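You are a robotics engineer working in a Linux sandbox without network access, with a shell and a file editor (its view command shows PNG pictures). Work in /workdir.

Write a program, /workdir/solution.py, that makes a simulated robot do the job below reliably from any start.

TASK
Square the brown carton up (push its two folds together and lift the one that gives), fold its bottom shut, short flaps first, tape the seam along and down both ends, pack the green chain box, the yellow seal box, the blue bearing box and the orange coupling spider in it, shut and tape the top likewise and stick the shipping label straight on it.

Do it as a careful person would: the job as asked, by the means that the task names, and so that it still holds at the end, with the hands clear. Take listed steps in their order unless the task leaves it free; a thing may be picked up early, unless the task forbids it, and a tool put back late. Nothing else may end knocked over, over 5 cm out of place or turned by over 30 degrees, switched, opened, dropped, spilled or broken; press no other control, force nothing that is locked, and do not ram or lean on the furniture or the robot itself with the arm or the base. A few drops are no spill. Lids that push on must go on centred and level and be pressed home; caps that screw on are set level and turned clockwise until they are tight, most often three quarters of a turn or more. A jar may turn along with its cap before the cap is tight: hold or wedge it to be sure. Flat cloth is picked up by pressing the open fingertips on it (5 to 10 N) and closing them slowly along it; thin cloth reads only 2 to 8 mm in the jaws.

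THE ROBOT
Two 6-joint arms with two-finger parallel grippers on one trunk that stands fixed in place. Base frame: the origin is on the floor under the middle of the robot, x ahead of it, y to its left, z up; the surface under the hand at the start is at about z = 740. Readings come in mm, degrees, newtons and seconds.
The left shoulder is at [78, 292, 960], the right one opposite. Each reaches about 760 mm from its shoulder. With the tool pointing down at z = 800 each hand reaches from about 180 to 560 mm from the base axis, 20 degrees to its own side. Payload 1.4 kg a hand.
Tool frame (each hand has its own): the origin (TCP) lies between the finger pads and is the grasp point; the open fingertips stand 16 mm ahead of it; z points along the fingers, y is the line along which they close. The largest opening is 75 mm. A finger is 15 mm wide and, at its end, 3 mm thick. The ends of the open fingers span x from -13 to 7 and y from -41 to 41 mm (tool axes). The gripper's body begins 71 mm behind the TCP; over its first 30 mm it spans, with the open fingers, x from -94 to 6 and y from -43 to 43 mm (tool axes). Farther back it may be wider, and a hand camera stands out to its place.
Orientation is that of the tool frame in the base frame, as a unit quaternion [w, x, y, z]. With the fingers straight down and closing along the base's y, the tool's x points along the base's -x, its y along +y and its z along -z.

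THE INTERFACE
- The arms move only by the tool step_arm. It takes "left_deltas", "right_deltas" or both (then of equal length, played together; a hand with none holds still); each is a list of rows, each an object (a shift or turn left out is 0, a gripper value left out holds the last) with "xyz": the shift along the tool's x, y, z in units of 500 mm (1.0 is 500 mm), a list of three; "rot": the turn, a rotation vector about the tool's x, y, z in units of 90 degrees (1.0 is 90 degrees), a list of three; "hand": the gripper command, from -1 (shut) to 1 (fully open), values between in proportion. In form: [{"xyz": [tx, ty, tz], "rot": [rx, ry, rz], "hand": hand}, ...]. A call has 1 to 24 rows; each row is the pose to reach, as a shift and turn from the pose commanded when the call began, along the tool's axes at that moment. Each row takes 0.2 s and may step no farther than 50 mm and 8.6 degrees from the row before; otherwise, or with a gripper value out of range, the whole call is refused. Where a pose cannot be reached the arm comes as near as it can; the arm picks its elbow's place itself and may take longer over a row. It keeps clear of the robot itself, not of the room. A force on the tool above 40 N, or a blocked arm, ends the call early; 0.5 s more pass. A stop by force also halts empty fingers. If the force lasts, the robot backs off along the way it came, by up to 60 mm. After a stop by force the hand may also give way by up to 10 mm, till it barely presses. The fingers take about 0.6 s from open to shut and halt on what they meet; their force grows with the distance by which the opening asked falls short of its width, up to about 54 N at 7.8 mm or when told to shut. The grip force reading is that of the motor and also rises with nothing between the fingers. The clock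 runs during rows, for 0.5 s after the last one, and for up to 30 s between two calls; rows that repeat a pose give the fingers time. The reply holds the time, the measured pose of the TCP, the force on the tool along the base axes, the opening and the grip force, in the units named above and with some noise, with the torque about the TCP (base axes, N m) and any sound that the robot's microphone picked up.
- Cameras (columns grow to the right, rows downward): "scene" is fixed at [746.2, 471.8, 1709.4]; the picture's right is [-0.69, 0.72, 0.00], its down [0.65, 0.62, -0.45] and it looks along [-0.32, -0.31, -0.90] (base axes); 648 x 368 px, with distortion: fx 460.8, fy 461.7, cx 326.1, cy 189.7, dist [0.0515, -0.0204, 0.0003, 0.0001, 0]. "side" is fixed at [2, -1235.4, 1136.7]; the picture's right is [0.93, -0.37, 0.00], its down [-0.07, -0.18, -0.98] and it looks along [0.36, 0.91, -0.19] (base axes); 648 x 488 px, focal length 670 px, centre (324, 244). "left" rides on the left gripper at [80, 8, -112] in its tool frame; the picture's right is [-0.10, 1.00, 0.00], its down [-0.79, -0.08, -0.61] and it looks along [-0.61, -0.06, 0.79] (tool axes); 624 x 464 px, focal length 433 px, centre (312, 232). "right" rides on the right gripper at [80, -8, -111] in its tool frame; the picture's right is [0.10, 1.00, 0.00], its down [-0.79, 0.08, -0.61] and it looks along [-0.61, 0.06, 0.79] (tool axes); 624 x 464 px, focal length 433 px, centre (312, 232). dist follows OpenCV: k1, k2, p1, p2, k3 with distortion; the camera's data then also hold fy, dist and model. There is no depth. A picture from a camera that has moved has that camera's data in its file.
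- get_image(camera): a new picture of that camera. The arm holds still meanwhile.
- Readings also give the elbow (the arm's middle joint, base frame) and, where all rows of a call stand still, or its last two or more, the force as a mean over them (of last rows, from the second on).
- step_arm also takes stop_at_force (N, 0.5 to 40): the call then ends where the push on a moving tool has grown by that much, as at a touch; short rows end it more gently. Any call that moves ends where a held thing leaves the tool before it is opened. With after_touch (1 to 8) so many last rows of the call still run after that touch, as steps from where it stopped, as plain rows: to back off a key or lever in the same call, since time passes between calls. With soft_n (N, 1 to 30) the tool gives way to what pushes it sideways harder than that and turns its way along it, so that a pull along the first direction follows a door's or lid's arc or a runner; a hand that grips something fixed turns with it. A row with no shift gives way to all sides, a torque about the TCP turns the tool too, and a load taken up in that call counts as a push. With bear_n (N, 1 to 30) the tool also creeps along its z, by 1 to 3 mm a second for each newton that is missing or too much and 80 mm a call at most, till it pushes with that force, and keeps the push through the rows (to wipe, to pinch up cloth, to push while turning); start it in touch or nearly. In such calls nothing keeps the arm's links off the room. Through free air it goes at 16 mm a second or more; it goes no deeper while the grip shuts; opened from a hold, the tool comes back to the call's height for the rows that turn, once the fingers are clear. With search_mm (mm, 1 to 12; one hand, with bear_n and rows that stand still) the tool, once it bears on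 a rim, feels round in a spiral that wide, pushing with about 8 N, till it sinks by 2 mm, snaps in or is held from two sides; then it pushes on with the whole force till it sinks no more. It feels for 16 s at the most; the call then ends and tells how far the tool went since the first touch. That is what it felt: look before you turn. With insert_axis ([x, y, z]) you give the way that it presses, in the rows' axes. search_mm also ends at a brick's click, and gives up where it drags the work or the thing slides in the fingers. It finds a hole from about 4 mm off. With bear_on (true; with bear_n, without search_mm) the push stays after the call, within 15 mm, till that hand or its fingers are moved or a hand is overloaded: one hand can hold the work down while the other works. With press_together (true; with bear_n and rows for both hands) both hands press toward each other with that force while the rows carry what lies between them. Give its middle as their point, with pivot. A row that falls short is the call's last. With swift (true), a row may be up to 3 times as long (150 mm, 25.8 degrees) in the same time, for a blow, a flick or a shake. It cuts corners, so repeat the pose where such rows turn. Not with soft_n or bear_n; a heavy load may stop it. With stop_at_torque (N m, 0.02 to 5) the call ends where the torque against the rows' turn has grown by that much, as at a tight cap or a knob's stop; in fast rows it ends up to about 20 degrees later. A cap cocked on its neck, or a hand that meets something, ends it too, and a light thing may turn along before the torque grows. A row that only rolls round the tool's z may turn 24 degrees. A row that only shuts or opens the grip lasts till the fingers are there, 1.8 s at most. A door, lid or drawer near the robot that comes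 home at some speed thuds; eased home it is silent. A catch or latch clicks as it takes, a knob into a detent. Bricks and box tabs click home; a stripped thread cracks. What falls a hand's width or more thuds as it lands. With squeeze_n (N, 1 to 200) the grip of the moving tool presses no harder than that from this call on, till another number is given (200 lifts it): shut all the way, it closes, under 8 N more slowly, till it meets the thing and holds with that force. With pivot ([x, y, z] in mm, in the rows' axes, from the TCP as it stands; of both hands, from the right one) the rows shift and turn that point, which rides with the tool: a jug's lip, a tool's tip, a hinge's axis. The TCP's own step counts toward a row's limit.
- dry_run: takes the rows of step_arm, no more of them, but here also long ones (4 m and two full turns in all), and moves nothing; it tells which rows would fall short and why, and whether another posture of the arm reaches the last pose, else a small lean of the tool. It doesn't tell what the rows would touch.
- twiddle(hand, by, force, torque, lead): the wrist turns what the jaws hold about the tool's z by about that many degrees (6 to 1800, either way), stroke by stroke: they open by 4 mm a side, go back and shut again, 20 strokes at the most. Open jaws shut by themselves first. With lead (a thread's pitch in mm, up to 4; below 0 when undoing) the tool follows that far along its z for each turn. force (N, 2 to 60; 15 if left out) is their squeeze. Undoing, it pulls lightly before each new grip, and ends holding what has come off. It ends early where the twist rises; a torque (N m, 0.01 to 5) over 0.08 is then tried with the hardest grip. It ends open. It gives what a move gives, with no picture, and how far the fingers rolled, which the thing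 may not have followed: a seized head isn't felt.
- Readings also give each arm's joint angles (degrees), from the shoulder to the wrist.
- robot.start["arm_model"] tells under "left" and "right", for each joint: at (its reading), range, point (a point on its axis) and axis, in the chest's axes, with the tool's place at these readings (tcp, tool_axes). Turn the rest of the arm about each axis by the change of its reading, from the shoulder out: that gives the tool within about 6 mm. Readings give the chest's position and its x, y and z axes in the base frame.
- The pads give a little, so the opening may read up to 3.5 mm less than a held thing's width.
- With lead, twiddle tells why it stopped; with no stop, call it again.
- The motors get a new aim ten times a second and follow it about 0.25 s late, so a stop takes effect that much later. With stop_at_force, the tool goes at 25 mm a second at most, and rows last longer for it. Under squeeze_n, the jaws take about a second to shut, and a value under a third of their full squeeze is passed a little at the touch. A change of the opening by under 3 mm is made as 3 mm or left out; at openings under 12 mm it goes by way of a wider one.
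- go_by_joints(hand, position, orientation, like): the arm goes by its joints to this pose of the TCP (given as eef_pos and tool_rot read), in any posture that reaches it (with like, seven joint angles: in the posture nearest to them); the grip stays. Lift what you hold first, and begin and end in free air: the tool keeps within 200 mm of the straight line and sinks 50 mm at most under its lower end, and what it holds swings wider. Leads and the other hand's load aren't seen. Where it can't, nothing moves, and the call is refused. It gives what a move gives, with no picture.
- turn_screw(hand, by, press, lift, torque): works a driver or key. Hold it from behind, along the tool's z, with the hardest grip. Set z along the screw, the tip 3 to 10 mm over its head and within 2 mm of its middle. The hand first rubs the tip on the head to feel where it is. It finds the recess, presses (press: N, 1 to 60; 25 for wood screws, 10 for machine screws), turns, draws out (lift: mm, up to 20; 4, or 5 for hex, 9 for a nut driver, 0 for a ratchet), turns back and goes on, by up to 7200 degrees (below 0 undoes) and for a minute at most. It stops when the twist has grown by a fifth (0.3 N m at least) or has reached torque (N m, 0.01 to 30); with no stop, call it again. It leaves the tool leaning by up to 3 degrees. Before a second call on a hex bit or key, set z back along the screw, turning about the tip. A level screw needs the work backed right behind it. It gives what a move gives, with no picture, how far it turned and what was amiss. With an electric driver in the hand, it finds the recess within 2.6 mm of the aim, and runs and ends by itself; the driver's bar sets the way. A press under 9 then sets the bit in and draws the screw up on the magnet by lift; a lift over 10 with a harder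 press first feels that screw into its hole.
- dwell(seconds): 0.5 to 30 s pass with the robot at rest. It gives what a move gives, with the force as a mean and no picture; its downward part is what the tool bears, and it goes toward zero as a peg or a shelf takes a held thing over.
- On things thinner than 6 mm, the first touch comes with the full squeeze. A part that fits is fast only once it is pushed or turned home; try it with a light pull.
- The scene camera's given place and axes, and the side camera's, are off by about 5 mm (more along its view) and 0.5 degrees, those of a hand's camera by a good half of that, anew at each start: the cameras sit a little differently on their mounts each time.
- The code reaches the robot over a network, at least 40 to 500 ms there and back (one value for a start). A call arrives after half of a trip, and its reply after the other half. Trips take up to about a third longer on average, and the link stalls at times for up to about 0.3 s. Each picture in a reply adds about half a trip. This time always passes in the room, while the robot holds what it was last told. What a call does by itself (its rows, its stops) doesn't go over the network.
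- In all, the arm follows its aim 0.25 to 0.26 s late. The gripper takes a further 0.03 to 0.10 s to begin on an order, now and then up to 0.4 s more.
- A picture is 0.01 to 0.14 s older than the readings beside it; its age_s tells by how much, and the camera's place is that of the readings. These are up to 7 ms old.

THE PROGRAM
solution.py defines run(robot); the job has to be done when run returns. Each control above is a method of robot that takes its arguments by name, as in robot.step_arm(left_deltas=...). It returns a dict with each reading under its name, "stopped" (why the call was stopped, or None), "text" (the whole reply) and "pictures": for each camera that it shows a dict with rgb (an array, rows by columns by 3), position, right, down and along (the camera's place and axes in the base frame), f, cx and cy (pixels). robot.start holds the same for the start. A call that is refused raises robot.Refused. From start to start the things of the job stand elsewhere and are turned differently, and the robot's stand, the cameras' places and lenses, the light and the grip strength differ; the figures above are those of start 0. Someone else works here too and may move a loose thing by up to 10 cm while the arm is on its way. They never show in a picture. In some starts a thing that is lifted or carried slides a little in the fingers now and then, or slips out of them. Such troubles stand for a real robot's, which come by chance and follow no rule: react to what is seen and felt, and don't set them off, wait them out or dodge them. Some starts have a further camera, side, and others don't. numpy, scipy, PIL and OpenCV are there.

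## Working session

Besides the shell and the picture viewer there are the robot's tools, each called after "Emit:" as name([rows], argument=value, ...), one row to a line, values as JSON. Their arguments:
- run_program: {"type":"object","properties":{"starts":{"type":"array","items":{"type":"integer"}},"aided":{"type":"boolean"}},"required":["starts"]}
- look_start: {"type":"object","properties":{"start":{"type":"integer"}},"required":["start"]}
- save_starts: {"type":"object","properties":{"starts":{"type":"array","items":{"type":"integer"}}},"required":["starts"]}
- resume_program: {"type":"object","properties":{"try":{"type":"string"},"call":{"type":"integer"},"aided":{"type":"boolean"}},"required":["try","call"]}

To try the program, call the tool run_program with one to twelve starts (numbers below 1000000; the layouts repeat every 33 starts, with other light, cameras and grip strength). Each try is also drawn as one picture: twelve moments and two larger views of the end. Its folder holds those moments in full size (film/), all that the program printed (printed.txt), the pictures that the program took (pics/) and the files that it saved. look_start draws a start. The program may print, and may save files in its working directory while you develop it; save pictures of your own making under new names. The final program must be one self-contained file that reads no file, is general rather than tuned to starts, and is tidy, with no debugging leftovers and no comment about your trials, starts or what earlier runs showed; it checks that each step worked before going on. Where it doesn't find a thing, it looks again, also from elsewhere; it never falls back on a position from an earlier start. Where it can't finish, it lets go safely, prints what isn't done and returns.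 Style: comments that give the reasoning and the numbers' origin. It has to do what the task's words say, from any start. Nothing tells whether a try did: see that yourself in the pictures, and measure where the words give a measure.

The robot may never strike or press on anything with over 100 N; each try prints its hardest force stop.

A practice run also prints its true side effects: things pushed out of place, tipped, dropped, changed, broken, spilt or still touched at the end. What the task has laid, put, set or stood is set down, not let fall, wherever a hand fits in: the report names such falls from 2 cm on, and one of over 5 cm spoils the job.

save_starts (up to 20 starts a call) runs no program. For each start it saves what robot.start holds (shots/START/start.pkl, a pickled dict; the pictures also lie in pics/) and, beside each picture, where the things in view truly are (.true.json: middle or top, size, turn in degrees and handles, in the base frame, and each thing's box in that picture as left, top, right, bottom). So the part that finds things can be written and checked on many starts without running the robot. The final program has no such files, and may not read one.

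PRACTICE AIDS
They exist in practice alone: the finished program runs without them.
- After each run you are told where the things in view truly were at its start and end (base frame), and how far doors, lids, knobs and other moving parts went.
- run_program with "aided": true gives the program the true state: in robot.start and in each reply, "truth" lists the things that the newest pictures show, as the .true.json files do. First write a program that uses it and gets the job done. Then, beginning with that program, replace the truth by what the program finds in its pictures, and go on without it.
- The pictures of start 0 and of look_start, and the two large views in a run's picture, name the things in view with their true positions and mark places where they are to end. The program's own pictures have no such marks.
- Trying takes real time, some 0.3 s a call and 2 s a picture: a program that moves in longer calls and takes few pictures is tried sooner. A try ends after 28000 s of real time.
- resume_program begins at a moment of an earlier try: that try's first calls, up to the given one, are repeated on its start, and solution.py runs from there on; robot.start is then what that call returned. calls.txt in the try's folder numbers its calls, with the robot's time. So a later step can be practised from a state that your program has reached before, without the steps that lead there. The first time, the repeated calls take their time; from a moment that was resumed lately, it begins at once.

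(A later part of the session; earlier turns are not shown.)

```bash
cd /workdir && cat src/e_things.py src/g_handle.py
```

```text
# -------------------------------------------------------------------- things

# The carton as measured in pictures: inside sizes, board, hinge heights above its middle, flaps.
LONG, SHORT, BOARD = 210.0, 150.0, 3.4
HINGE = {LONG: 50.5, SHORT: 46.5}
FLAP, SLOT = 74.5, 3.5


def carton_blocks(middle, axes, opened, flaps):
    """Walls and flaps of a carton. Its x runs along the long walls and its z through the tube; `opened` is the
    angle between its walls, and `flaps` holds the angles of the four flaps at +z, then of those at -z."""
    corners = [s * LONG / 2 * X + t * SHORT / 2 * heading(opened) for s, t in ((-1, -1), (1, -1), (1, 1), (-1, 1))]
    walls, leaves = [], [[], []]
    for k, length in enumerate((LONG, SHORT, LONG, SHORT)):
        a, b = corners[k], corners[(k + 1) % 4]
        along = (b - a) / length
        out = vec(along[1], -along[0], 0)
        centre = (a + b) / 2 + out * BOARD / 2
        walls.append((centre, vec(along, out, Z).T, (length / 2, BOARD / 2, HINGE[length])))
        for end, up in enumerate((Z, -Z)):
            angle = flaps[4 * end + k]
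            way, face = cos(angle) * up - sin(angle) * out, cos(angle) * out + sin(angle) * up
            leaves[end].append((centre + up * HINGE[length] + way * FLAP / 2, vec(along, face, way).T,
                                (length / 2 - SLOT, BOARD / 2, FLAP / 2)))
    return [(middle + axes @ c, axes @ R, half) for c, R, half in walls + leaves[0] + leaves[1]]


class Carton:
    """The carton at pose (x, y, yaw). `attitude` holds its axes at yaw 0; its z points to its bottom flaps.
    It starts flat, with its walls 2 degrees apart, as the folds do not shut quite."""

    name = 'carton'

    def __init__(self, pose, attitude=vec(X, Z, -Y).T, opened=2.0, flaps=(0,) * 8):
        self.pose, self.attitude, self.opened, self.flaps = vec(*pose), attitude, vec(opened), vec(*flaps)

    def moved(self, pose):
        return Carton(pose, self.attitude, self.opened[0], self.flaps)

    @property
    def axes(self):
        return turn(Z * self.pose[2]) @ self.attitude

    def blocks(self):
        blocks = carton_blocks(vec(*self.pose[:2], 0), self.axes, self.opened[0], self.flaps)
        rise = TABLE - min(middle[2] - np.abs(axes[2]) @ half for middle, axes, half in blocks)
        return [(middle + Z * rise, axes, half) for middle, axes, half in blocks]

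    @property
    def middle(self):
        return np.mean([wall[0] for wall in self.blocks()[:4]], 0)

    def corners(self):
        signs = vec(*((a, b, c) for a in (-1, 1) for b in (-1, 1) for c in (-1, 1)))
        return np.concatenate([middle + signs * half @ axes.T for middle, axes, half in self.blocks()])

    def boxes(self):
        local = self.corners() @ self.axes
        return [Box(self.axes @ (local.max(0) + local.min(0)) / 2, np.ptp(local, axis=0) / 2, self.axes)]

    def points(self):
        return self.corners()[::3]

    def wall(self, towards):
        """The wall that faces most nearly that way: its number, its middle and its outward normal."""
        walls = self.blocks()[:4]
        k = int(np.argmax([axes[:, 1] @ towards for _, axes, _ in walls]))
        return k, walls[k][0], walls[k][1][:, 1]

    def flap(self, towards):
        """That wall's upper flap on the standing carton: its number, its hinge's middle and the way inward."""
        k, middle, out = self.wall(towards)
        return k + 4 * (self.axes[2, 2] < 0), middle + Z * HINGE[(LONG, SHORT)[k % 2]], -out

    def lengthwise(self, near):
        """The heading of its length, of the two the one nearer to `near`."""
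        return near + wrap(bearing(self.axes[:, 0]) - near, 180)


def rectangle(length, width, x=0.0, y=0.0):
    return lambda u, v: (np.abs(u - x) < length / 2) & (np.abs(v - y) < width / 2)


# Colours as tests on (lightness, redness, yellowness) against the bench top; limits from pictures in many lights.
COLOURS = {
    'brown': lambda light, red, yellow: (np.abs(red) < 0.3) & (yellow > -0.3) & (yellow < 0.45),
    'card': lambda light, red, yellow: (np.abs(red + 0.05) < 0.25) & (yellow > 0.09) & (yellow < 0.45),
    'green': lambda light, red, yellow: (red < -0.9) & (yellow > -0.4),
    'yellow': lambda light, red, yellow: (yellow > 0.5) & (red < 0.1),
    'blue': lambda light, red, yellow: (red < -0.8) & (yellow < -0.75),
    'orange': lambda light, red, yellow: (red > 0.35) & (yellow > 0.2),
    'red': lambda light, red, yellow: (red > 0.6) & (yellow < 0.15),
    'white': lambda light, red, yellow: (light > 0.1) & (red < -0.25) & (red > -0.9) & (yellow < -0.1),
    'dark': lambda light, red, yellow: (light < -0.1) & (red < -0.35) & (red > -1.1) & (yellow < -0.25),
}

# The goods: colour, length, width, height.
GOODS = {'green chain box': ('green', 100, 50, 24), 'yellow seal box': ('yellow', 88, 48, 30),
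         'blue bearing box': ('blue', 55, 55, 20), 'orange coupling spider': ('orange', 54, 52, 18)}
LABEL_LENGTH, LABEL_WIDTH, LABEL_HEIGHT = 114.0, 76.0, 75.0
# The tape gun's x runs along its handle toward the roller, from the roll's middle; it lies on its steel plate.
HANDLE_Y, HANDLE_HEIGHT = -26.0, 28.0
ROLLER, ROLLER_RADIUS = vec(108, -60, 0), 12.0


def disc(radius):
    return lambda u, v: np.hypot(u, v) < radius


class Kind:
    """What a loose thing looks like.

    parts: its blocks as (x, y, turn, length, width, foot, top); marks: its coloured patches as (colour, height,
    outline); period: the turn after which it looks the same; bulk: boxes round it as (x, y, length, width, top);
    width and squeeze: how thick it is where it is gripped, and how hard."""

    def __init__(self, parts, marks, period, bulk, width=0, squeeze=0):
        self.parts, self.marks, self.period, self.bulk = parts, marks, period, bulk
        self.width, self.squeeze = width, squeeze


def good_kind(colour, length, width, height):
    bulk = [(0, 0, length, width, height)]
    if colour == 'orange':
        legs = [(0, 0, angle, length, 10.2, 0, height) for angle in (0, 60, 120)]
        return Kind(legs, [(colour, height - 4, disc(24))], 60, bulk, 48, 10)
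    return Kind([(0, 0, 0, length, width, 0, height)], [(colour, height - 4, rectangle(length, width))],
                90 if length == width else 180, bulk, width, 12)


KINDS = {name: good_kind(*good) for name, good in GOODS.items()}
KINDS['tape gun'] = Kind(
    [(-122, HANDLE_Y, 0, 125, 18, 12, 44)] + [(0, 0, angle, 108, 19, 5, 52) for angle in range(0, 180, 20)],
    [('red', 38, rectangle(125, 24, -122, HANDLE_Y)), ('red', 52, disc(37))], 360,
    [(-122, HANDLE_Y, 126, 22, 45), (-8, 0, 128, 110, 58), (75, -45, 94, 60, 54)], 23, 200)
# The feeder's origin is its label's middle, and its x runs from the label's free end to the stuck one.
KINDS['label feeder'] = Kind(
    [(27, 0, 0, 108, 116, 0, 74), (-31, 0, 0, 8, 98, 71, 74), (0, 0, 0, LABEL_LENGTH, LABEL_WIDTH, 74.8, 75.2)],
    [('white', 75, rectangle(LABEL_LENGTH, LABEL_WIDTH)),
     ('dark', 74, lambda u, v: rectangle(108, 116, 27)(u, v) & ~rectangle(LABEL_LENGTH, LABEL_WIDTH)(u, v))], 360,
    [(12, 0, 138, 116, 76)])


class Thing:
    """A loose thing on the bench, at pose (x, y, yaw)."""

    def __init__(self, name):
        self.name, self.pose = name, vec(0, 0, 0)

    @property
    def kind(self):
        return KINDS[self.name]

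    @property
    def axes(self):
        return turn(Z * self.pose[2])

    def point(self, x=0.0, y=0.0, z=0.0):
        return vec(*self.pose[:2], TABLE) + self.axes @ vec(x, y, z)

    def blocks(self):
        return [(self.point(x, y, (foot + top) / 2), turn(Z * (self.pose[2] + angle)),
                 (length / 2, width / 2, (top - foot) / 2)) for x, y, angle, length, width, foot, top in self.kind.parts]

    def boxes(self):
        return [Box(self.point(x, y, top / 2), (length / 2, width / 2, top / 2), self.axes)
                for x, y, length, width, top in self.kind.bulk]

    def points(self):
        """Points spread over its top, for a camera to aim at."""
        return np.concatenate([patch(box.middle + Z * box.half[2], box.half, self.pose[2], 3) for box in self.boxes()])

    def spot(self, shots, plan, allowed):
        """Take the pose at which its colours fit best; returns the score."""
        swing = self.kind.period / 2
        marks = [(plan.share(shots, TABLE + height, COLOURS[colour]), outline)
                 for colour, height, outline in self.kind.marks]
        size = max(norm(vec(abs(x) + length / 2, abs(y) + width / 2)) for x, y, length, width, _ in self.kind.bulk)
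        score, pose = plan.match(marks, self.pose[2] + np.arange(-swing, swing, 6), size + 5 * plan.cell, allowed)
        self.pose[:] = pose
        return score

    def pin(self, shots):
        """Refine the pose on the edges in the shots; returns the share of edges found."""
        swing = 30 if self.kind.period < 180 else 12
        search(shots, self, 27.5, np.arange(-swing, swing + 1, 3), 2.5, 6.0)
        return fit(shots, self, [(self.pose, vec(5, 5, 4))], (8, 5, 3, 3), 4.0)


# -------------------------------------------------------- moving loose things

class Grasp:
    """The tool's pose in the axes of the thing that it holds."""

    def __init__(self, p, R):
        self.p, self.R = p, R

    def aim(self, origin, axes, opening=None):
        return Aim(origin + axes @ self.p, axes @ self.R, opening)


def good_grasps(thing, leans=range(-45, 26, 5), rolls=(0, -10, 10)):
    """Grasps across a good, with the fingertips 12 mm under its top."""
    tip = Z * (GOODS[thing.name][3] - 12)
    return [Grasp(tip - R @ FINGERTIP + R @ X * 2, R) for roll in rolls for lean in leans
            for R in (tool(towards, lean, roll) for towards in range(0, 360, thing.kind.period))]


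def carrying_grasps():
    """Grasps of the gun's handle with the camera toward its tail: the only ones in reach as it first lies."""
    return [Grasp(vec(-90, HANDLE_Y, HANDLE_HEIGHT), tool(180, -lean)) for lean in (15, 25, 35, 45)]


# With the camera toward the roller, the wrist can follow the whole stroke of the tape.
TAPING_GRASP = Grasp(vec(-85, HANDLE_Y, HANDLE_HEIGHT - 2), tool(0, 15))


def gape(thing):
    return min(75, thing.kind.width + 26)


def ease(rig, arm, thing, poses, grasp):
    """For many poses of a thing: the room (degrees of joint travel or mm, at most 14) that the hand has to take
    it there with this grasp."""
    axes = turn(Z * poses[:, 2:])
    p = np.column_stack([poses[:, :2], np.full(len(poses), TABLE)]) + axes @ grasp.p
    q, spare = arm.ik(np.stack([p, p + 60 * Z]), np.stack([axes @ grasp.R] * 2))
    room = np.minimum(spare.min(0), 14)
    fair = room > 0
    if fair.any():
        gap = rig.clearance(arm, q[:, fair], gape(thing), [thing], REST, low=True).min(0)
        room[fair] = np.minimum(room[fair], gap + 6)
    return room


def usable(rig, arm, thing, grasps):
    """Those grasps that can be made where the thing lies, the easiest and most upright first."""
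    rooms = [ease(rig, arm, thing, thing.pose[None], grasp)[0] for grasp in grasps]
    ranks = [room - 4 * grasp.R[2, 2] - 25 * abs(grasp.R[2, 1]) for room, grasp in zip(rooms, grasps)]
    return [grasps[k] for k in np.argsort(ranks)[::-1] if rooms[k] > 4]


def free_poses(rig, thing, keep_off, side):
    """Poses on one side of the bench in which a thing lies safely, clear of the others and of these boxes."""
    bench = rig.bench
    poses = np.stack(np.meshgrid(np.arange(bench.front + 40, 740, 15), side * np.arange(60, 700, 15),
                                 np.arange(-180, 180, 10 if thing.kind.period == 360 else 15)), -1).reshape(-1, 3)
    poses = poses[bench.bears(poses, 65)]
    outline = np.concatenate([patch(vec(x, y, 10), (length / 2, width / 2), 0, 6)
                              for x, y, length, width, _ in thing.kind.bulk])
    for box, gap in [(box, 14) for box in rig.boxes([thing])] + [(box, 0) for box in keep_off]:
        near = box.distance(np.insert(poses[:, :2], 2, TABLE + 10, 1)) < norm(outline).max() + gap
        points = outline @ np.swapaxes(turn(Z * poses[near, 2:]), 1, 2) + np.insert(poses[near, :2], 2, TABLE, 1)[:, None]
        near[near] = box.distance(points).min(1) < gap
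        poses = poses[~near]
    return poses


def plan_move(rig, arm, thing, grasps, keep_off, later):
    """A grasp, and a free pose at which the thing can be set down with it and be taken with one of `later`."""
    poses = free_poses(rig, thing, keep_off, arm.side)
    poses = poses[np.argsort(norm(poses[:, :2] - thing.pose[:2]))]
    best = (4, None, None)
    for batch in np.array_split(poses, len(poses) // 600 + 1) if len(poses) else ():
        again = np.max([ease(rig, arm, thing, batch, grasp) for grasp in later], 0)
        batch, again = batch[again > 4], again[again > 4]
        for grasp in grasps[:8] if len(batch) else ():
            room = np.minimum(again, ease(rig, arm, thing, batch, grasp))
            if room.max() > best[0] + 1:
                best = room.max(), grasp, batch[room.argmax()]
        if best[0] > 11:
            break
    return best[1:]


def hover(rig, arm, thing, grasp):
    """A picture of a thing from nearly the posture of the grasp, in which the arm errs as it will then."""
    R = thing.axes @ grasp.R
    middle = thing.points().mean(0)
    for distance in vec(1, 0.85) * (170 + 0.7 * norm(np.ptp(thing.points(), axis=0))):
        # Seen 24 degrees off the fingers' line, it is in the upper half of the picture.
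        aim = Aim(middle - R @ (vec(80, 0, -112) + distance * vec(-sin(24), 0, cos(24))), R, 75)
        spare, gap = rig.room({arm: [aim]})
        if spare > 4 and gap > 15:
            rig.go(arm, aim)
            return snap(rig, arm)
    return look(rig, arm, thing.points(), (240, 360), 60)


def pick(rig, arm, thing, grasp):
    """Take a thing and lift it. False if it is not where it was, or was missed."""
    before = thing.pose.copy()
    if not sight(rig, thing, hover(rig, arm, thing, grasp)):
        find(rig, arm, thing)
        return False
    thing.pose[2] = before[2] + wrap(thing.pose[2] - before[2], thing.kind.period)
    if norm(thing.pose - before) > 20 or ease(rig, arm, thing, thing.pose[None], grasp)[0] < 1:
        return False
    above, near, at = (grasp.aim(thing.point(z=z), thing.axes, gape(thing)) for z in (60, 22, 0))
    rig.go(arm, above)
    rig.move({arm: near}, 15)
    rig.settle({arm: near}, 2.0, 2)
    if rig.move({arm: at}, 8) and norm(arm.pose[0] - at.p) < 8:
        rig.grip(arm, 0, squeeze_n=thing.kind.squeeze)
        if abs(arm.opening - thing.kind.width) < 7:
            balls = np.concatenate([patch(box.middle, box.half - box.half[2] / 2, thing.pose[2], 3) for box in thing.boxes()])
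            radii = np.repeat([box.half[2] * 1.2 for box in thing.boxes()], 9)
            arm.held, arm.load = thing, np.column_stack([(balls - at.p) @ at.R, radii])
            rig.shift({arm: 60 * Z}, 15)
            return True
    rig.grip(arm, gape(thing), squeeze_n=200)
    rig.move({arm: above}, 15)
    return False


def put(rig, arm, grasp, pose):
    """Set the held thing down at a pose on the bench and lift the hand off it."""
    thing, origin, axes = arm.held, vec(*pose[:2], TABLE), turn(Z * pose[2])
    rig.go(arm, grasp.aim(origin + 60 * Z, axes))
    thing.pose[:] = pose
    near = grasp.aim(origin + 14 * Z, axes)
    rig.move({arm: near}, 15)
    rig.settle({arm: near}, 2.5, 2)
    rig.move({arm: grasp.aim(origin - 2 * Z, axes)}, 5, hold=1)
    rig.release(arm)
    rig.grip(arm, gape(thing), squeeze_n=200)
    rig.shift({arm: 65 * Z}, 12)


def draw_near(rig, arm, thing):
    """Drag a good that no grasp reaches toward the arm's base, with the shut fingertips pressed on its top."""
    find(rig, arm, thing)
    top = thing.point(z=GOODS[thing.name][3])
    home = bearing(arm.base - top)
    drags = [heading(home + off) * length for length in (110, 70) for off in (0, 25, -25, 50, -50, 80, -80)]
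    outline, others = thing.points() - Z * 10, [box for box in rig.boxes([thing]) if box.half[2] > 0]
    for drag in sorted(drags, key=lambda drag: min(box.distance(outline + drag * t).min()
                                                   for box in others for t in (0.3, 0.6, 1)) < 8):
        for R in (tool(home + off, -lean, roll) for off, lean, roll in
                  ((0, 40, 0), (0, 48, 0), (70, 20, 55), (-70, 20, -55), (70, 20, 65), (-70, 20, -65))):
            way = [at_tip(top + Z * 30, R, 0), at_tip(top, R, 0, -8 * Z), at_tip(top + drag, R, 0, -8 * Z),
                   at_tip(top + drag, R, 0), at_tip(top + drag + Z * 50, R, 0)]
            if min(rig.room({arm: way}, [thing])) > 3:
                rig.go(arm, way[0])
                rig.settle({arm: way[0]}, 2.5, 2)
                rig.move({arm: way[1:]}, 10)
                thing.pose[:2] += drag[:2] * 0.8
                return find(rig, arm, thing)
    raise Trouble(f'the {thing.name} is out of reach')


def set_aside(rig, arm, thing, grasps, keep_off, *wishes):
    """Move a thing to a free place from which it can be taken again; each wish is a list of grasps for that."""
    for _ in range(6):
        try:
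            fit_ones = usable(rig, arm, thing, grasps)
            if not fit_ones and thing.name in GOODS:
                draw_near(rig, arm, thing)
                continue
            grasp, pose = next((plan for plan in (plan_move(rig, arm, thing, fit_ones, keep_off, later)
                                                  for later in wishes) if plan[0]), (None, None))
            if grasp is None:
                break
            if pick(rig, arm, thing, grasp):
                return put(rig, arm, grasp, pose)
        except Slipped:
            recover(rig, arm, thing)
    raise Trouble(f'the {thing.name} could not be moved aside')


def recover(rig, arm, thing):
    """Find a thing that has just left the fingers."""
    thing.pose[:2] = arm.pose[0][:2]
    rig.grip(arm, 75, squeeze_n=200)
    rig.shift({arm: 50 * Z})
    find(rig, arm, thing)


def in_the_way(thing, boxes):
    return min(box.distance(thing.points() - 5 * Z).min() for box in boxes) < 0
```

```bash
cd /workdir && cat src/h_carton.py src/i_square.py src/j_tip.py src/k_flaps.py
```

```text
# ------------------------------------------------------- squaring and turning

SEAM = 160.0     # the seam's heading for taping: the one at which the right wrist reaches the whole stroke


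def watch(rig, carton, opened=0.0, flaps=0.0):
    """Measure the carton's pose with both cameras, and with it its squareness and flaps, given these spreads."""
    for span, swing, distance in ((24, 9, (300, 430)), (130, 36, (380, 500)), (220, 90, (420, 560))):
        shots = [look(rig, arm, carton.points(), distance, 40) for arm in rig.arms]
        seen = carton.moved(carton.pose)
        search(shots, seen, span, range(-swing, swing + 1, 3), 3 + span / 70, 12)
        unknowns = [(seen.pose, vec(8, 8, 4)), (seen.opened, opened), (seen.flaps, flaps)]
        share = fit(shots, seen, unknowns + [(shot.wobble, WOBBLE) for shot in shots], (16, 12, 8, 5, 3, 3))
        if share > 0.55:
            carton.pose, carton.opened, carton.flaps = seen.pose, seen.opened, seen.flaps
            return shots
    raise Trouble('the carton is not seen as it should be')


def roomiest(rig, carton, options):
    """The hands' ways with the most room, each hand's taken from any of the options, and that room.
    15 degrees or mm are as good as more, and then the earlier option wins."""
    def room(ways):
        return min(15, *rig.room(ways, [carton]))

    own = [sorted(({arm: ways[arm]} for ways in options), key=room, reverse=True)[:3] for arm in options[0]]
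    best = max(({**a, **b} for a in own[0] for b in own[-1]) if len(own) > 1 else own[0], key=room)
    return best, room(best)


def best_ways(rig, carton, options):
    ways, room = roomiest(rig, carton, options)
    if room < -2:
        raise Trouble('there is no room to work on the carton')
    return ways


def bring(rig, aims):
    """Bring both hands to their aims through free air, in whichever order is free."""
    order = sorted(aims, key=lambda arm: rig.clearance(rig.other(arm), rig.other(arm).q,
                                                       partner=arm.ik(aims[arm].p, aims[arm].R)[0]), reverse=True)
    first, second = order[0], rig.other(order[0])
    if second not in aims or rig.clearance(second, second.q, partner=first.ik(aims[first].p, aims[first].R)[0]) < 15:
        rig.go(second, REST)
    for arm in order:
        rig.go(arm, aims[arm])


def part(ways, first, last=None):
    """One aim of each hand's way, or a stretch of them."""
    return {arm: way[first] if last is None else way[first:last] for arm, way in ways.items()}


def on_bench(point, R, height):
    """Where the shut fingertips are when their lowest corner is so high above the bench at this point."""
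    return vec(*point[:2], TABLE + height + np.abs(R[2, :2]) @ (6, 3))


def sliding(rig, carton, goal, across, pitch):
    """Ways to slide the flat carton between the fingertips, set on its edges along the heading `across`."""
    ways = {}
    half = (LONG + SHORT) / 2 if abs(wrap(across - carton.pose[2], 180)) < 45 else HINGE[LONG] + FLAP
    for arm in rig.arms:
        def aim(share, off, height, force=0):
            pose = carton.pose + (goal - carton.pose) * share
            line = across + pose[2] - carton.pose[2]
            out, R = heading(line) * arm.side, tool(line + 90, -pitch, 22 * arm.side)
            return at_tip(on_bench(pose[:2] + out[:2] * (half + off), R, height), R, 0, -out * force)

        ways[arm] = ([aim(0, 16, 50), aim(0, 16, 12), aim(0, 14, 1), aim(0, 0, 1, 3)]
                     + [aim(share, 0, 1, 3) for share in np.linspace(0, 1, 7)[1:]] + [aim(1, 14, 2), aim(1, 20, 70)])
    return ways


def flat_goals(rig, carton):
    """Where the flat carton goes, step by step: it is turned by 45 degrees at a time, and only where its corners
    (219 mm from its middle) miss the card (420 mm behind the bench's edge)."""
    spot, yaw = rig.bench.spot, -90 + wrap(carton.pose[2] + 90)
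    turning = vec(min(spot[0], rig.bench.front + 170), spot[1] + 40)
    return [vec(*turning, angle) for angle in (yaw, (yaw - 90) / 2)] * int(abs(yaw + 90) > 40) + [vec(spot[0], spot[1] + 40, -90)]


def clear_the_way(rig, carton):
    """Move the gun and the goods out of the reach of the carton and of the hands that work on it."""
    spot = rig.bench.spot
    keep_off = [Box(spot + (-20, 40, 0), (175, 305, 100))]
    poses = [carton.pose] + flat_goals(rig, carton)
    for a, b in zip(poses, poses[1:]):
        for pose in np.linspace(a, a + (b - a) * (1, 1, 0) + (0, 0, wrap(b[2] - a[2])), 4):
            keep_off.append(Box((*pose[:2], TABLE), (245 if len(poses) == 2 else 205, 145 if len(poses) == 2 else 190, 100), turn(Z * pose[2])))
    gun, goods = rig.things[0], [thing for thing in rig.things if thing.name in GOODS]
    if in_the_way(gun, keep_off):
        set_aside(rig, rig.right, gun, carrying_grasps(), keep_off, [TAPING_GRASP], carrying_grasps())
    rig.go(rig.right, REST, 75)
    for good in sorted(goods, key=lambda good: norm(good.point() - rig.left.base)):
        if in_the_way(good, keep_off):
            set_aside(rig, rig.left, good, good_grasps(good), keep_off, good_grasps(good, [15], [0]),
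                      good_grasps(good, [-30, -15, 0], [0]))


def slide_flat(rig, carton):
    """Bring the flat carton to the work spot, its folds to the sides and its bottom flaps toward the robot."""
    watch(rig, carton)
    for _ in range(6):
        goals = flat_goals(rig, carton)
        goal = goals[0] if len(goals) == 1 or norm(goals[0][:2] - carton.pose[:2]) > 30 else goals[1]
        spin = wrap(goal[2] - carton.pose[2])
        if len(goals) == 1 and norm(goal[:2] - carton.pose[:2]) < 18 and abs(spin) < 6:
            return
        spin = np.clip(spin, -50, 50)
        across = 90 + wrap(carton.pose[2] + spin / 2, 90) - spin / 2
        goal = vec(*goal[:2], carton.pose[2] + spin)
        ways = best_ways(rig, carton, [sliding(rig, carton, goal, across, pitch) for pitch in (0, 12, 24, 36)])
        bring(rig, part(ways, 0))
        rig.move(part(ways, 1), 15)
        rig.settle(part(ways, 1))
        rig.move(part(ways, 2), 6)
        rig.settle(part(ways, 2), 1.0, 2)
        rig.move(part(ways, 3), 6, hold=1)
        rig.move(part(ways, 4, -2), 14, hold=1)
        rig.move(part(ways, -2, 99), 12)
        carton.pose = goal
        watch(rig, carton)
    raise Trouble('the flat carton could not be slid to the work spot')


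def at_fold(arm, carton, point, force=None, tilt=42, pitch=0, opening=5):
    """Aim that sets the upper edge of the fingertips on a point of a fold; a flat face would lock the fold."""
    R = tool(carton.pose[2] - 90, -pitch, tilt * arm.side)
    opening = opening if arm.name == 'right' else 0
    return at_tip(point + (3 + opening / 2) * arm.side * R[:, 1], R, opening, force)


def fold_point(arm):
    return arm.tip - (3 + arm.opening / 2) * arm.side * arm.pose[1][:, 1]


def take_folds(rig, carton, tilt):
    """Bring the fingertips up against both folds. The push has a lever of only 3 mm there and must meet the hinge
    lines within 2 mm. They lie 3.4 and 8.6 mm high, so the tips slide in along the bench, the left ones shut
    and the right ones 5 mm apart: tilted, their upper edges then have just these heights."""
    def aims(gap, up, down=0, push=0):
        return {arm: at_fold(arm, carton, vec(*carton.pose[:2], levels[arm] + up) - along * arm.side * (half + gap),
                             along * arm.side * push - Z * down, tilt) for arm in rig.arms}

    along, half = carton.axes[:, 0], (LONG + SHORT * cos(carton.opened[0])) / 2
    levels = {rig.left: TABLE + 6 * sin(tilt), rig.right: TABLE + 11 * sin(tilt)}
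    best_ways(rig, carton, [{arm: [aim] for arm, aim in aims(18, 0).items()}])
    bring(rig, aims(18, 55))
    rig.move(aims(18, 10), 15)
    rig.settle(aims(18, 10))
    rig.move(aims(18, -2, 2.5), 5, hold=2)
    levels = {arm: fold_point(arm)[2] for arm in rig.arms}
    if carton.opened[0] > 4:
        levels[rig.right] += SHORT * (sin(carton.opened[0]) - sin(2)) + 2
    rig.move(aims(12, 0, 1.5), 5, hold=1)
    rig.move({arm: [aims(0, 0, 1.5, push)[arm] for push in (0, 6)] for arm in rig.arms}, 4, hold=1)


def push_folds(rig, carton, tilt):
    """Push the folds together and lift the right one. Returns the left fold's place if the carton opens."""
    left, right = rig.arms
    a, c = fold_point(left), fold_point(right)

    def push(rise, force):
        low = a + Z * 5 * (rise > 0)
        line = unit(vec(*c[:2], max(c[2], a[2] + 5 + rise)) - low)
        return {left: at_fold(left, carton, low, line * force, tilt),
                right: at_fold(right, carton, low + line * norm(c - a), -line * force, tilt)}

    # Lifted, the upper layer's weight no longer holds it shut, and it gives at 10 to 13 N; over 22 the tips slip.
    for force in (7, 10, 13, 16):
        rig.move(push(28, force), 8, hold=2)
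    before = norm(left.tip - right.tip)
    for force in (10, 19):
        rig.move(push(95, force), 8, hold=2)
        # Opened that far, the folds are 20 mm closer; far more means that a tip has slipped off.
        closer = before - norm(left.tip - right.tip)
        if closer > 11:
            return a if closer < 55 and fold_point(left)[2] < a[2] + 35 else None
    rig.move(push(95, 6), 12)
    rig.move(push(0, 4), 10)
    return None


def swing_open(rig, carton, a):
    """Lead the right fold round the lower corner till the carton leans over to the left as far as it goes (135
    degrees): from there it springs back to about square."""
    left, right = rig.arms
    along = carton.axes[:, 0]

    def corner(angle, reach=SHORT):
        return a + along * (LONG + reach * cos(angle)) + Z * reach * sin(angle)

    def lead(angle, push, press):
        force = unit(a - corner(angle)) * push + unit(corner(angle, 0) - corner(angle)) * press
        share = np.clip((angle - 45) / 45, 0, 1)
        return at_fold(right, carton, corner(angle, SHORT + 3 * share), force, 42 - 10 * share, 15 * share)

    def lean_on(angle, press, reach=SHORT + 4):
        return at_fold(right, carton, corner(angle, reach), -Z * press - along * press / 9, 32, 15)

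    stages = ((50, 7, 2), (60, 5, 3), (70, 4, 5), (80, 4, 7), (90, 3, 9))
    rig.move({left: [at_fold(left, carton, a + Z, along * push) for _, push, _ in stages],
              right: [lead(*stage) for stage in stages]}, 10, hold=1)
    rig.move({left: [at_fold(left, carton, a - along * 15 + Z * 4), at_fold(left, carton, a - along * 40 + Z * 90, tilt=25)],
              right: [lean_on(92, 10)] * 2}, 14)
    rig.go(left, REST, 75)
    rig.move({right: [lean_on(angle, 9) for angle in range(100, 141, 10)]}, 8)
    rig.wait(7)
    rig.move({right: [lean_on(angle, 3) for angle in range(130, 95, -10)]
              + [lean_on(90, 0, SHORT + 8), lean_on(82, 0, SHORT + 20), lean_on(80, 0, SHORT + 60)]}, 10)
    carton.pose[:2], carton.opened[0] = (a + along * LONG / 2)[:2], 88


def square_up(rig, carton):
    for tilt in (42, 47, 37, 42, 52):
        take_folds(rig, carton, tilt)
        a = push_folds(rig, carton, tilt)
        if a is not None:
            swing_open(rig, carton, a)
            watch(rig, carton, opened=8)
            return
        rig.move({arm: [at_fold(arm, carton, fold_point(arm) - carton.axes[:, 0] * arm.side * 15 + Z * up) for up in (0, 60)]
                  for arm in rig.arms}, 12)
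        carton.opened[0] = 6
        watch(rig, carton, opened=6)
        slide_flat(rig, carton)
    raise Trouble('the folds did not give')


def tipping(rig, carton, place, lean, pitch, nearer):
    """Ways to take the carton between both hands by its left and right walls, turn it over by a quarter, near side
    up, and set it down at a place; and the carton as it then lies. The open fingertips bear on four points, so that
    it cannot swing. `nearer` moves them toward the side that ends on top."""
    start, across = carton.middle, bearing(carton.wall(Y)[2])
    corners = carton.corners() - start

    def turned(share):
        return turn(Z * (90 - across) * share) @ turn(heading(across) * 90 * share)

    def aim(arm, share, rise, gap=0, force=0):
        _, wall, out = carton.wall(Y * arm.side)
        spin = turned(share)
        middle = vec(*(start + (place - start) * share)[:2], TABLE + rise - (corners @ spin[2]).min())
        R = spin @ turn(heading(across) * -pitch) @ tool(across + 90 + 90 * arm.side * np.sign(lean), lean)
        point = middle + spin @ (wall - start + out * (BOARD / 2 + gap) + heading(across + 90) * nearer)
        # The tips touch with their front corners if the camera is above them, else with their back ones.
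        return Aim(point - R @ vec(1 + 6 * np.sign(lean), 0, 16), R, 50, [(point, -spin @ out * force)])

    ways = {arm: [aim(arm, 0, 0, 32), aim(arm, 0, 0, 14), aim(arm, 0, 0, 0, 1), aim(arm, 0, 0, 0, 8)]
            + [aim(arm, share, 16, 0, 8) for share in np.linspace(0, 1, 10)]
            + [aim(arm, 1, -2, 0, 8), aim(arm, 1, -1, 2), aim(arm, 1, 0, 15), aim(arm, 1, 0, 30)] for arm in rig.arms}
    return ways, Carton((*place[:2], 0), turned(1) @ carton.axes, carton.opened[0], carton.flaps)


def tip_over(rig, carton, places, nearer=0):
    """Turn the carton over by a quarter, to the first of these places that the hands reach with ease."""
    best = (-2, None, None)
    for place in places:
        options = [tipping(rig, carton, place, lean, pitch, nearer) for lean in (52, 60, -62, -68) for pitch in (60, 50, 70, 40, 80)]
        ways, room = roomiest(rig, carton, [ways for ways, _ in options])
        if room > best[0] + 2:
            best = room, ways, options[0][1]
        if room > 8:
            break
    _, ways, after = best
    if ways is None:
        raise Trouble('there is no room to turn the carton over')
    bring(rig, part(ways, 0))
    rig.move(part(ways, 1), 15)
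    rig.settle(part(ways, 1), 2.5, 2)
    rig.move(part(ways, 2, 4), 8, hold=1)
    rig.move(part(ways, 4, -4), 14, hold=1)
    rig.move(part(ways, -4), 5, hold=1)
    rig.move(part(ways, -3, 99), 10)
    carton.pose, carton.attitude = after.pose, after.attitude


def turning(rig, carton, place, seam, side, lean, shift):
    """The left hand's way to take the standing carton by a long flap and slide it to a place and a heading."""
    start, was = carton.middle, carton.lengthwise(seam)
    _, hinge, _ = carton.flap(heading(was + side))

    def aim(share, up, opening):
        spin = turn(Z * (seam - was) * share)
        tip = hinge - start + Z * (FLAP - 26 + up) + heading(was) * shift
        middle = vec(*(start + (place - start) * share)[:2], start[2])
        return at_tip(middle + spin @ tip, spin @ tool(was, -lean), opening)

    return {rig.left: [aim(0, 60, 36), aim(0, 0, 36)] + [aim(share, 0, 0) for share in np.linspace(0, 1, 8)]
            + [aim(1, 0, 36), aim(1, 60, 36)]}


def turn_to(rig, carton, place, seam):
    """Bring the standing carton to a place, with its length along the heading `seam`."""
    for _ in range(4):
        spin = wrap(seam - carton.lengthwise(seam))
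        if abs(spin) < 7 and norm((place - carton.middle)[:2]) < 15:
            return
        ways = best_ways(rig, carton, [turning(rig, carton, place, seam, side, lean, shift)
                                       for shift in (20, 55, -20) for lean in (35, 45, 25) for side in (90, -90)])
        bring(rig, part(ways, 0))
        rig.settle(part(ways, 0), 2.5, 2)
        rig.move(part(ways, 1), 12)
        rig.grip(rig.left, 0, squeeze_n=18)
        rig.move(part(ways, 2, -2), 16, hold=1)
        rig.settle(part(ways, -3), 2.5, 1)
        rig.grip(rig.left, 36, squeeze_n=200)
        rig.move(part(ways, -1), 15)
        carton.pose = vec(*place[:2], carton.pose[2] + spin)
        watch(rig, carton, flaps=upper_flaps(carton, 3, 3))
    raise Trouble('the carton could not be turned')


def upper_flaps(carton, long, short):
    """A value for each of the eight flaps: these for the upper ones, 0 for the lower."""
    return np.roll([long, short, long, short, 0, 0, 0, 0], 4 * int(carton.axes[2, 2] < 0))


def on_flap(hinge, inward, angle, reach, off=0.0):
    """A point on or off a flap's outer face, and the way to push there."""
    normal = inward * cos(angle) - Z * sin(angle)
    return hinge + (inward * sin(angle) + Z * cos(angle)) * reach - normal * (BOARD / 2 + off), normal


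def creasing(arm, carton, overfold, pitch):
    """One hand's way to fold a short flap. A crease springs back by over 60 degrees, so the inner finger leads the
    flap into the carton, the outer one goes down outside the wall, and the two pinch the crease."""
    k, hinge, inward = carton.flap(Y * arm.side)
    near = bearing(inward) - 90 * arm.side
    R, hinge = tool(near, -pitch), hinge + heading(near) * 15
    jaws, depth = 64, 28

    def lead(angle, off=0, force=5):
        point, normal = on_flap(hinge, inward, angle, 52, off)
        return at_tip(point - inward * (jaws / 2 + 3), R, jaws, normal * force)

    def pinch(opening, outside):
        return at_tip(hinge - Z * depth + inward * (opening / 2 - outside), R, opening, -Z * 4)

    first = max(0, carton.flaps[k] - 15)
    shut = BOARD + (BOARD + depth * sin(180 - overfold)) / cos(180 - overfold) - 2.5
    above, away = (at_tip(hinge + Z * 110 + inward * inside, tool(near, -pitch - 14), jaws) for inside in (-55, 16))
    return ([above if first < 30 else away, lead(first, 24 if first < 30 else 10, 0), lead(first, 6, 1)]
            + [lead(angle) for angle in np.linspace(first + 10, 100, 7)]
            + [pinch(jaws, 16), pinch(40, 7), pinch(shut, 2), pinch(40, 7), pinch(jaws, 16), lead(100, 0, 3), lead(75, 10, 0), away])


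def fold_short_flaps(rig, carton):
    """Fold both short flaps till they stay level: below 85 degrees they would jam the long ones."""
    overfold = {arm: 155 for arm in rig.arms}
    for _ in range(4):
        ways = best_ways(rig, carton, [{arm: creasing(arm, carton, overfold[arm], pitch) for arm in rig.arms}
                                       for pitch in (17, 22)])
        bring(rig, part(ways, 0))
        rig.move(part(ways, 1), 15)
        rig.settle(part(ways, 1), 2.0, 2)
        rig.move(part(ways, 2, -7), 9, hold=1)
        rig.move(part(ways, -7, -5), 4, hold=8, squeeze_n=200)
        rig.move(part(ways, -5, 99), 10)
        numbers = {arm: carton.flap(Y * arm.side)[0] for arm in rig.arms}
        carton.flaps[list(numbers.values())] = 88
        watch(rig, carton, opened=3, flaps=upper_flaps(carton, 3, 12))
        if all(carton.flaps[k] > 85.5 for k in numbers.values()):
            return
        for arm, k in numbers.items():
            overfold[arm] = np.clip(overfold[arm] + 91 - carton.flaps[k], 130, 172)
    raise Trouble('the short flaps do not stay folded')


def fold_long_flaps(rig, carton):
    """Push both long flaps shut at once, at points just opposite, so that the forces cancel on the light carton.
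    The soft arms lag by 3 mm a newton, so each step goes on from the angle reached, with the force that it took."""
    seam = carton.lengthwise(SEAM)
    flaps = {arm: carton.flap(heading(seam - 90 * arm.side)) for arm in rig.arms}

    def aim(arm, R, angle, force=0, off=0, up=0):
        _, hinge, inward = flaps[arm]
        point, normal = on_flap(hinge + Z * up, inward, angle, 57 - 12 * min(1, angle / 60), off + 2)
        return at_tip(point, R, 0, normal * force)

    def way(arm, R):
        return [aim(arm, R, 0, 0, 30, 30), aim(arm, R, 0, 0, 14)] + [aim(arm, R, angle, 7) for angle in (0, 45, 90)]

    ways = best_ways(rig, carton, [{arm: way(arm, tool(seam, -pitch, roll * arm.side)) for arm in rig.arms}
                                   for pitch in (30, 40, 20) for roll in (40, 32, 48)])
    tools = {arm: way[0].R for arm, way in ways.items()}
    bring(rig, part(ways, 0))
    rig.move(part(ways, 1), 12)
    rig.settle(part(ways, 1), 2.0, 2)
    angle, force = 0, 2.0
    for _ in range(24):
        goal = min(90, angle + 11)
        rig.move({arm: aim(arm, R, goal, force) for arm, R in tools.items()}, 6)
        inside, high = np.mean([[(arm.tip - hinge) @ inward, (arm.tip - hinge)[2]]
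                                for arm, (_, hinge, inward) in flaps.items()], 0)
        angle = math.degrees(math.atan2(inside, high)) + 4.5
        if angle > 84:
            break
        force = np.clip(force + 0.2 * (goal - angle), 2, 14)
    else:
        raise Trouble('the long flaps do not fold')
    rig.move({arm: aim(arm, R, 92, force + 3) for arm, R in tools.items()}, 6, hold=8)
    rig.move({arm: [aim(arm, R, 70, 2), aim(arm, R, 50, 0, 6), aim(arm, R, 45, 0, 50)] for arm, R in tools.items()}, 10)
    carton.flaps[[k for k, _, _ in flaps.values()]] = 52
    watch(rig, carton, flaps=upper_flaps(carton, 12, 0))
```

```bash
cd /workdir && cat src/z_dev.py dev/s4.py dev/s6.py dev/build.sh dev/lg.sh dev/v.py; cat dev/e5.py
```

```text
import pickle,os,io,time,traceback
np.set_printoptions(precision=1,suppress=True,linewidth=200)
LOG=open('log.txt','w'); T0=time.time()
def P(*a): print(*a,file=LOG,flush=True)
class Counted:
    def __init__(s,r,n=0): s._r=r; s.n=n; s.start=r.start; s.Refused=r.Refused; s.truth={t['name']:t for t in r.start.get('truth',[])}; s.fresh=dict(s.truth); s.t=r.start.get('time_s',0)
    def __getattr__(s,k):
        f=getattr(s._r,k)
        def g(**a):
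            s.n+=1; r=f(**a); T={t['name']:t for t in r.get('truth',[])}
            if k!='get_image' and 'left_eef_pos' in r:
                s.t=r['time_s']
                ex={k_[:40]:v for k_,v in r.items() if not k_.startswith(('left_','right_','chest','left joints','right joints','hardest','stops so')) and k_ not in('arm_model','time_s','text','pictures','truth','stopped')}
                who='/'.join(fr.name for fr in traceback.extract_stack()[:-1] if fr.name not in('run','play','g','<module>','<listcomp>') and 'solution' in fr.filename)[-60:]
                with open('trace.txt','a') as f_: print(s.n,round(r['time_s']),who,*[f"{h[0].upper()}{np.round(r[h+'_eef_pos']).astype(int)} F{np.round(r[h+'_force']).astype(int)} g{r[h+'_grip_width']:.0f}" for h in('left','right')],r.get('stopped') or '',ex or '',file=f_)
                if r.get('stopped') or ex: P(' !',s.n,who[-40:],(r.get('stopped') or '')[:70],str(ex or '')[:130])
            s.truth.update(T); s.fresh=dict(s.fresh,**T) if k=='get_image' else T
            return r
        return g
class Pk(pickle.Pickler):
    def persistent_id(s,o):
        if isinstance(o,Counted): return 'ROBOT'
        if isinstance(o,type) and o.__name__ in('Rig','Arm','Box','Thing','Carton','Bench','Grasp','Aim','Shot') : return o.__name__
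def dump(o,f):
    with open(f,'wb') as f: Pk(f).dump(o)
def load(f,robot=None):
    u=pickle.Unpickler(open(f,'rb')); u.persistent_load=lambda k: robot if k=='ROBOT' else globals()[k]; return u.load()
def mark(rig,name):
    rig.wait(0.5); rep,rig.reply=rig.reply,{}; dump((rig.robot.n,rig,rig.robot.truth),name+'.pkl'); rig.reply=rep
    P('MARK',name,rig.robot.n,'t=%.0f real=%.0f'%(rig.robot.t,time.time()-T0))
_snap=snap
def snap(rig,arm):
    s=_snap(rig,arm)
    with open('shots.pkl','ab') as f: pickle.dump((rig.robot.n,arm.name,s.reading,cv2.imencode('.jpg',s.rgb,[1,97])[1],s.hiding),f)
    return s
def spy(name,show):
    f=globals()[name]
    def g(*a,**k):
        r=f(*a,**k); P('  ',name,a[0].robot.n if isinstance(a[0],Rig) else '',show(r,*a,**k)); return r
    globals()[name]=g
def tr(rig,name):
    t=rig.robot.truth.get({'tape gun':'red tape gun','label feeder':'shipping label'}.get(name,name)); 
    return (np.round(t.get('centre',t.get('top'))).astype(int).tolist(),t['yaw']) if t else ''
def angles(rig):
    return ' '.join(''.join(w[0] for w in n.split()[2:])+f"={t['now']:.0f}" for n,t in sorted(rig.robot.truth.items()) if 'now' in t and 'carton' in n and (abs(t['now'])>2.5) and ('flap' in n or 'left wall' in n))
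_fit=fit; SHARE=[0]
def fit(*a,**k): SHARE[0]=_fit(*a,**k); return SHARE[0]
spy('sight',lambda r,rig,t,s:f'{t.name[:6]} {r} {SHARE[0]:.2f} {t.pose} {tr(rig,t.name)}')
spy('pick',lambda r,rig,a,t,g:f'{t.name[:6]} {r} g{a.opening:.0f}')
spy('put',lambda r,rig,a,g,p:f'{p}')
spy('watch',lambda r,rig,c,*a,**k:f'{SHARE[0]:.2f} {c.pose} op{c.opened} {np.round(c.flaps).astype(int) if c.flaps.any() else ""} | {angles(rig)}')
FROM=None; UNTIL=None
def run(robot):
    r=Counted(robot)
    try:
        if FROM:
            r.n,rig,T=load('/workdir/runs/'+FROM+'.pkl',r); r.truth=dict(T,**r.truth); rig.reply={}
        else: rig=Rig(r)
        main(rig)
    except Exception:
        P(traceback.format_exc()[-700:])
        try: mark(rig,'crash')
        except Exception: pass
def steps(rig,*L):
    for f in L:
        f(rig,*rig.things[-1:]); mark(rig,f.__name__)
def verbose(show):
    """log a line after every play()"""
    f=Rig.play
    def g(rig,*a,**k):
        r=f(rig,*a,**k); who=[fr.name for fr in traceback.extract_stack()[:-1] if 'solution' in fr.filename and fr.name not in('move','g','shift','grip')][-1]
        if who not in('go',): P('   ',rig.robot.n,who,show(rig))
        return r
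    Rig.play=g
def peek(rig,cam='scene'):
    rig.robot.get_image(camera=cam); c=rig.robot.truth.get('brown carton',{}); return f"{np.round(c.get('centre',0)).astype(int)} {angles(rig)}"
FROM='036_start17/slide_flat'
def tip1(rig,carton):
    spot=rig.bench.spot
    tip_over(rig,carton,[spot,spot-X*20]); watch(rig,carton,opened=3); turn_to(rig,carton,spot,90)
def turn1(rig,carton): turn_to(rig,carton,rig.bench.spot,SEAM)
def main(rig):
    rig.grip(rig.left,75,squeeze_n=200); steps(rig,square_up)
    verbose(lambda rig:f'{rig.left.tip} {rig.right.tip} g{rig.left.opening:.0f},{rig.right.opening:.0f} {peek(rig)}')
    steps(rig,tip1,fold_short_flaps,turn1,fold_long_flaps)
FROM='041_start17/square_up'
def main(rig):
    carton=rig.things[-1]; place=rig.bench.spot
    ways=tipping(rig,carton,place,52,70,0)[0]; ways[rig.right]=tipping(rig,carton,place,-62,60,0)[0][rig.right]
    def show(k): s=peek(rig); P(k,*[f'{a.tip} F{a.force}' for a in rig.arms],s,rig.robot.truth['brown carton'].get('tilt'))
    bring(rig, part(ways, 0))
    rig.move(part(ways, 1), 15)
    rig.settle(part(ways, 1), 2.5, 2)
    def up(h): return {a:Aim(w[3].p+Z*h,w[3].R,50,[(p+Z*h,f) for p,f in w[3].pushes]) for a,w in ways.items()}
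    for rep in range(2):
        rig.move(part(ways,2,4),8,hold=1)
        for h in (15,15,15,30,30,45,45,20,-2):
            rig.move(up(h),10,hold=1); show(h)
        rig.move(part(ways,1),10)
    for k in range(2,12):
        rig.move(part(ways,k),10,hold=1); show(k)
#!/bin/bash
# dev/build.sh [dev file]  -> solution.py ; without argument builds the final program
cd /workdir
if [ -n "$1" ]; then cat src/[a-y]_*.py src/z_dev.py "$@" > solution.py; else cat src/[a-y]_*.py > solution.py; fi
python3 -m py_compile solution.py
#!/bin/bash
d=$(ls -d /workdir/runs/* | tail -1); n=$(basename $d | cut -c1-3)
for d in /workdir/runs/${n}_*; do echo "== $(basename $d)"; grep -v '^  File\|^    [~^]\|^    [a-z]' $d/log.txt | tail -n ${1:-60} | cut -c1-${2:-190}; done
import sys,os,pickle,glob,types,numpy as np,cv2
src=''.join(open(f).read() for f in sorted(glob.glob('/workdir/src/[a-y]_*.py')))
S=types.ModuleType('S'); exec(compile(src,'src','exec'),S.__dict__)
open('/tmp/src.py','w').write(src)
np.set_printoptions(precision=1,suppress=True,linewidth=200)
def pk(f):
    f=open(f,'rb'); L=[]
    while True:
        try: L.append(pickle.load(f))
        except EOFError: return L
def q_of(arm,pc):
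    # joint readings from the picture's own camera data
    place=np.array(pc['position']); A=np.array([pc['right'],pc['down'],pc['along']]).T
    q0=np.array([0,0,100,70,90,0.]); c,a=arm.camera(q0,np.zeros(6)); p,R=arm.fk(q0)
    tool=A@a.T@R
    return arm.ik(place-tool@(R.T@(c-p)),tool)[0]
def draw(shot,blocks,col=(0,255,255),im=None,sp=4):
    im=shot.rgb.copy() if im is None else im
    cam=shot.camera; i,l,n=blocks.edges(shot,cam,sp)
    if len(i):
        for u,v in S.project(cam,blocks.place(i,l))[0]: im[int(round(v)),int(round(u))]=col
    return im
def mont(ims,cols,sc=1,f='/tmp/m.png'):
    ims=[cv2.resize(i,None,fx=sc,fy=sc,interpolation=cv2.INTER_AREA if sc<1 else cv2.INTER_CUBIC) for i in ims]
    h=max(i.shape[0] for i in ims); w=max(i.shape[1] for i in ims)
    M=np.zeros((h*((len(ims)+cols-1)//cols),w*cols,3),np.uint8)
    for j,i in enumerate(ims): M[h*(j//cols):h*(j//cols)+i.shape[0],w*(j%cols):w*(j%cols)+i.shape[1]]=i
    cv2.imwrite(f,M[...,::-1])
NOB=(np.zeros((1,3)),np.zeros(1))
def over(d):
    sh,cal,c0,c,T=pickle.load(open(f'/workdir/runs/{d}/over.pkl','rb')); arms={h:S.Arm(h) for h in('left','right')}
    for a,k in zip(arms.values(),cal): a.offset,a.seat,a.mount,a.bench_tone=k
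    return arms,[S.Shot(arms[h],q,rgb,hid) for h,q,rgb,hid in sh],c,T
def ortho(shots,low,high,cell,z,yaw=0,org=(0,0),mode='median'):
    pl=S.Plan(low,high,cell); P=np.dstack([pl.xy@S.turn(S.Z*yaw)[:2,:2].T+org,np.full(pl.xy.shape[:2],z)]); L=[]
    for s in shots:
        uv=S.project(s.camera,P.reshape(-1,3))[0].reshape(pl.xy.shape); im=np.float32(s.sample(s.rgb,uv)); im[~S.lookup(s.clear,uv)]=np.nan; L.append(im)
    import warnings; warnings.simplefilter('ignore')
    return np.ascontiguousarray(np.uint8(np.nan_to_num(np.nanmedian(L,0)))[::-1,::-1])
import json
def truth(st):
    T={}
    for f in sorted(glob.glob(f'/workdir/shots/{st}/pics/*.true.json')):
        j=json.load(open(f)); j=j if isinstance(j,list) else next(v for v in j.values() if isinstance(v,list))
        T.update({t['name']:t for t in j})
    return T
def layout(st):
    """a Rig with the true layout of a start (bench edges and card guessed)"""
    from fake import Fake
    T=truth(st); rig=S.Rig(Fake(st)); c=T.get('carton leaflet')
    B=json.load(open('/workdir/dev/benches.json')).get(str(st))
    rig.bench=S.Bench(*B[:3]); x,y,yaw=B[3:]; ax=S.turn(S.Z*yaw); le=ax@S.turn(S.Y*26)
    rig.fixtures+=[S.Box(S.vec(x,y,740)+le@S.vec(15,0,150),(20,215,152),le),S.Box(S.vec(x,y,740)+ax@S.vec(115,0,60),(85,215,60),ax)]
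    for n in ('tape gun','label feeder',*S.GOODS):
        t=S.Thing(n); tt=T[{'tape gun':'red tape gun','label feeder':'shipping label'}.get(n,n)]
        t.pose[:]=*tt.get('centre',tt.get('top'))[:2],tt['yaw']+90*('label' in n)
        if n=='tape gun': t.pose[:2]+=(t.axes@[30.5,9.5,0])[:2]
        rig.things.append(t)
    tt=T['brown carton']; rig.things.append(S.Carton((*(np.array(tt['centre'][:2])+75*S.heading(tt['yaw'])[:2]),tt['yaw'])))
    return rig
def load(f):
    u=pickle.Unpickler(open('/workdir/runs/'+f+'.pkl','rb')); u.persistent_load=lambda k: None if k=='ROBOT' else getattr(S,k); return u.load()[1]
def shots(d,rig):
    return {n:S.Shot(getattr(rig,h),q,cv2.imdecode(j,1),hid) for n,h,q,j,hid in pk(f'/workdir/runs/{d}/shots.pkl')}
def turn(b,c,R,phi0,phi1,h0,h1,z1,F=8,xt=400):
    ex=R[:,0] if R[1,0]<0 else -R[:,0]; ex=unit(ex*[1,1,0]); ey=np.cross(Z,ex)   # ex to the right
    def go(c,ex,phi,d,F,**k):
        ey=np.cross(Z,ex); a={}
        for h,sg in(('left',1),('right',-1)):
            Rt=rot(ex,phi)@frame(ex*sg*S(32)-Z*Co(32),x=-ey)
            a[h]=ffp(b,h,c-sg*ex*(108.5+d),Rt,ex*sg*F,0)+(0,)
        return a
    def mv(L,**k): return b.move(**{h:[a[h] for a in L] for h in('left','right')},**k)
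    for h in('left','right'): 
        w=go(c+Z*120,ex,phi0*.5,50,0)[h]; goto(b,h,*w)
    mv([go(c,ex,phi0,25,0)]); rep(b,'near')
    mv([go(c,ex,phi0,3,0),go(c,ex,phi0,0,F)],step=5,hold=2); rep(b,'pressed')
    c1=V(xt,30,c[2]); e1=-Y
    mv([go(c+Z*25,ex,phi0,0,F)],step=10); rep(b,'lifted')
    L=[]
    for t in np.linspace(0,1,13):
        a=90*t; z=740+h0*Co(a)+h1*S(a)+20; cc=c+(c1-c)*min(1,2*t); cc[2]=z
        L.append(go(cc,unit(ex+(e1-ex)*min(1,2*t)),phi0+(phi1-phi0)*t,0,F))
    mv(L[:7]); rep(b,'half'); mv(L[7:],hold=2); rep(b,'turned')
    c1[2]=z1-3; mv([go(c1,e1,phi1,0,F)],step=5,hold=2); rep(b,'down')
    mv([go(c1,e1,phi1,0,0),go(c1,e1,phi1,30,0)],step=6); rep(b,'free')
    mv([go(c1+Z*140,e1,15,60,0)])
def main(robot,b):
    b.move(right=(b.cmd['right'][0]+V(0,-40,40),None))
    c,R=rep(b,'start')
    turn(b,c,R,60,-28,78.5,126,866)
    rep(b,'stood'); mark(b,'stood')
```

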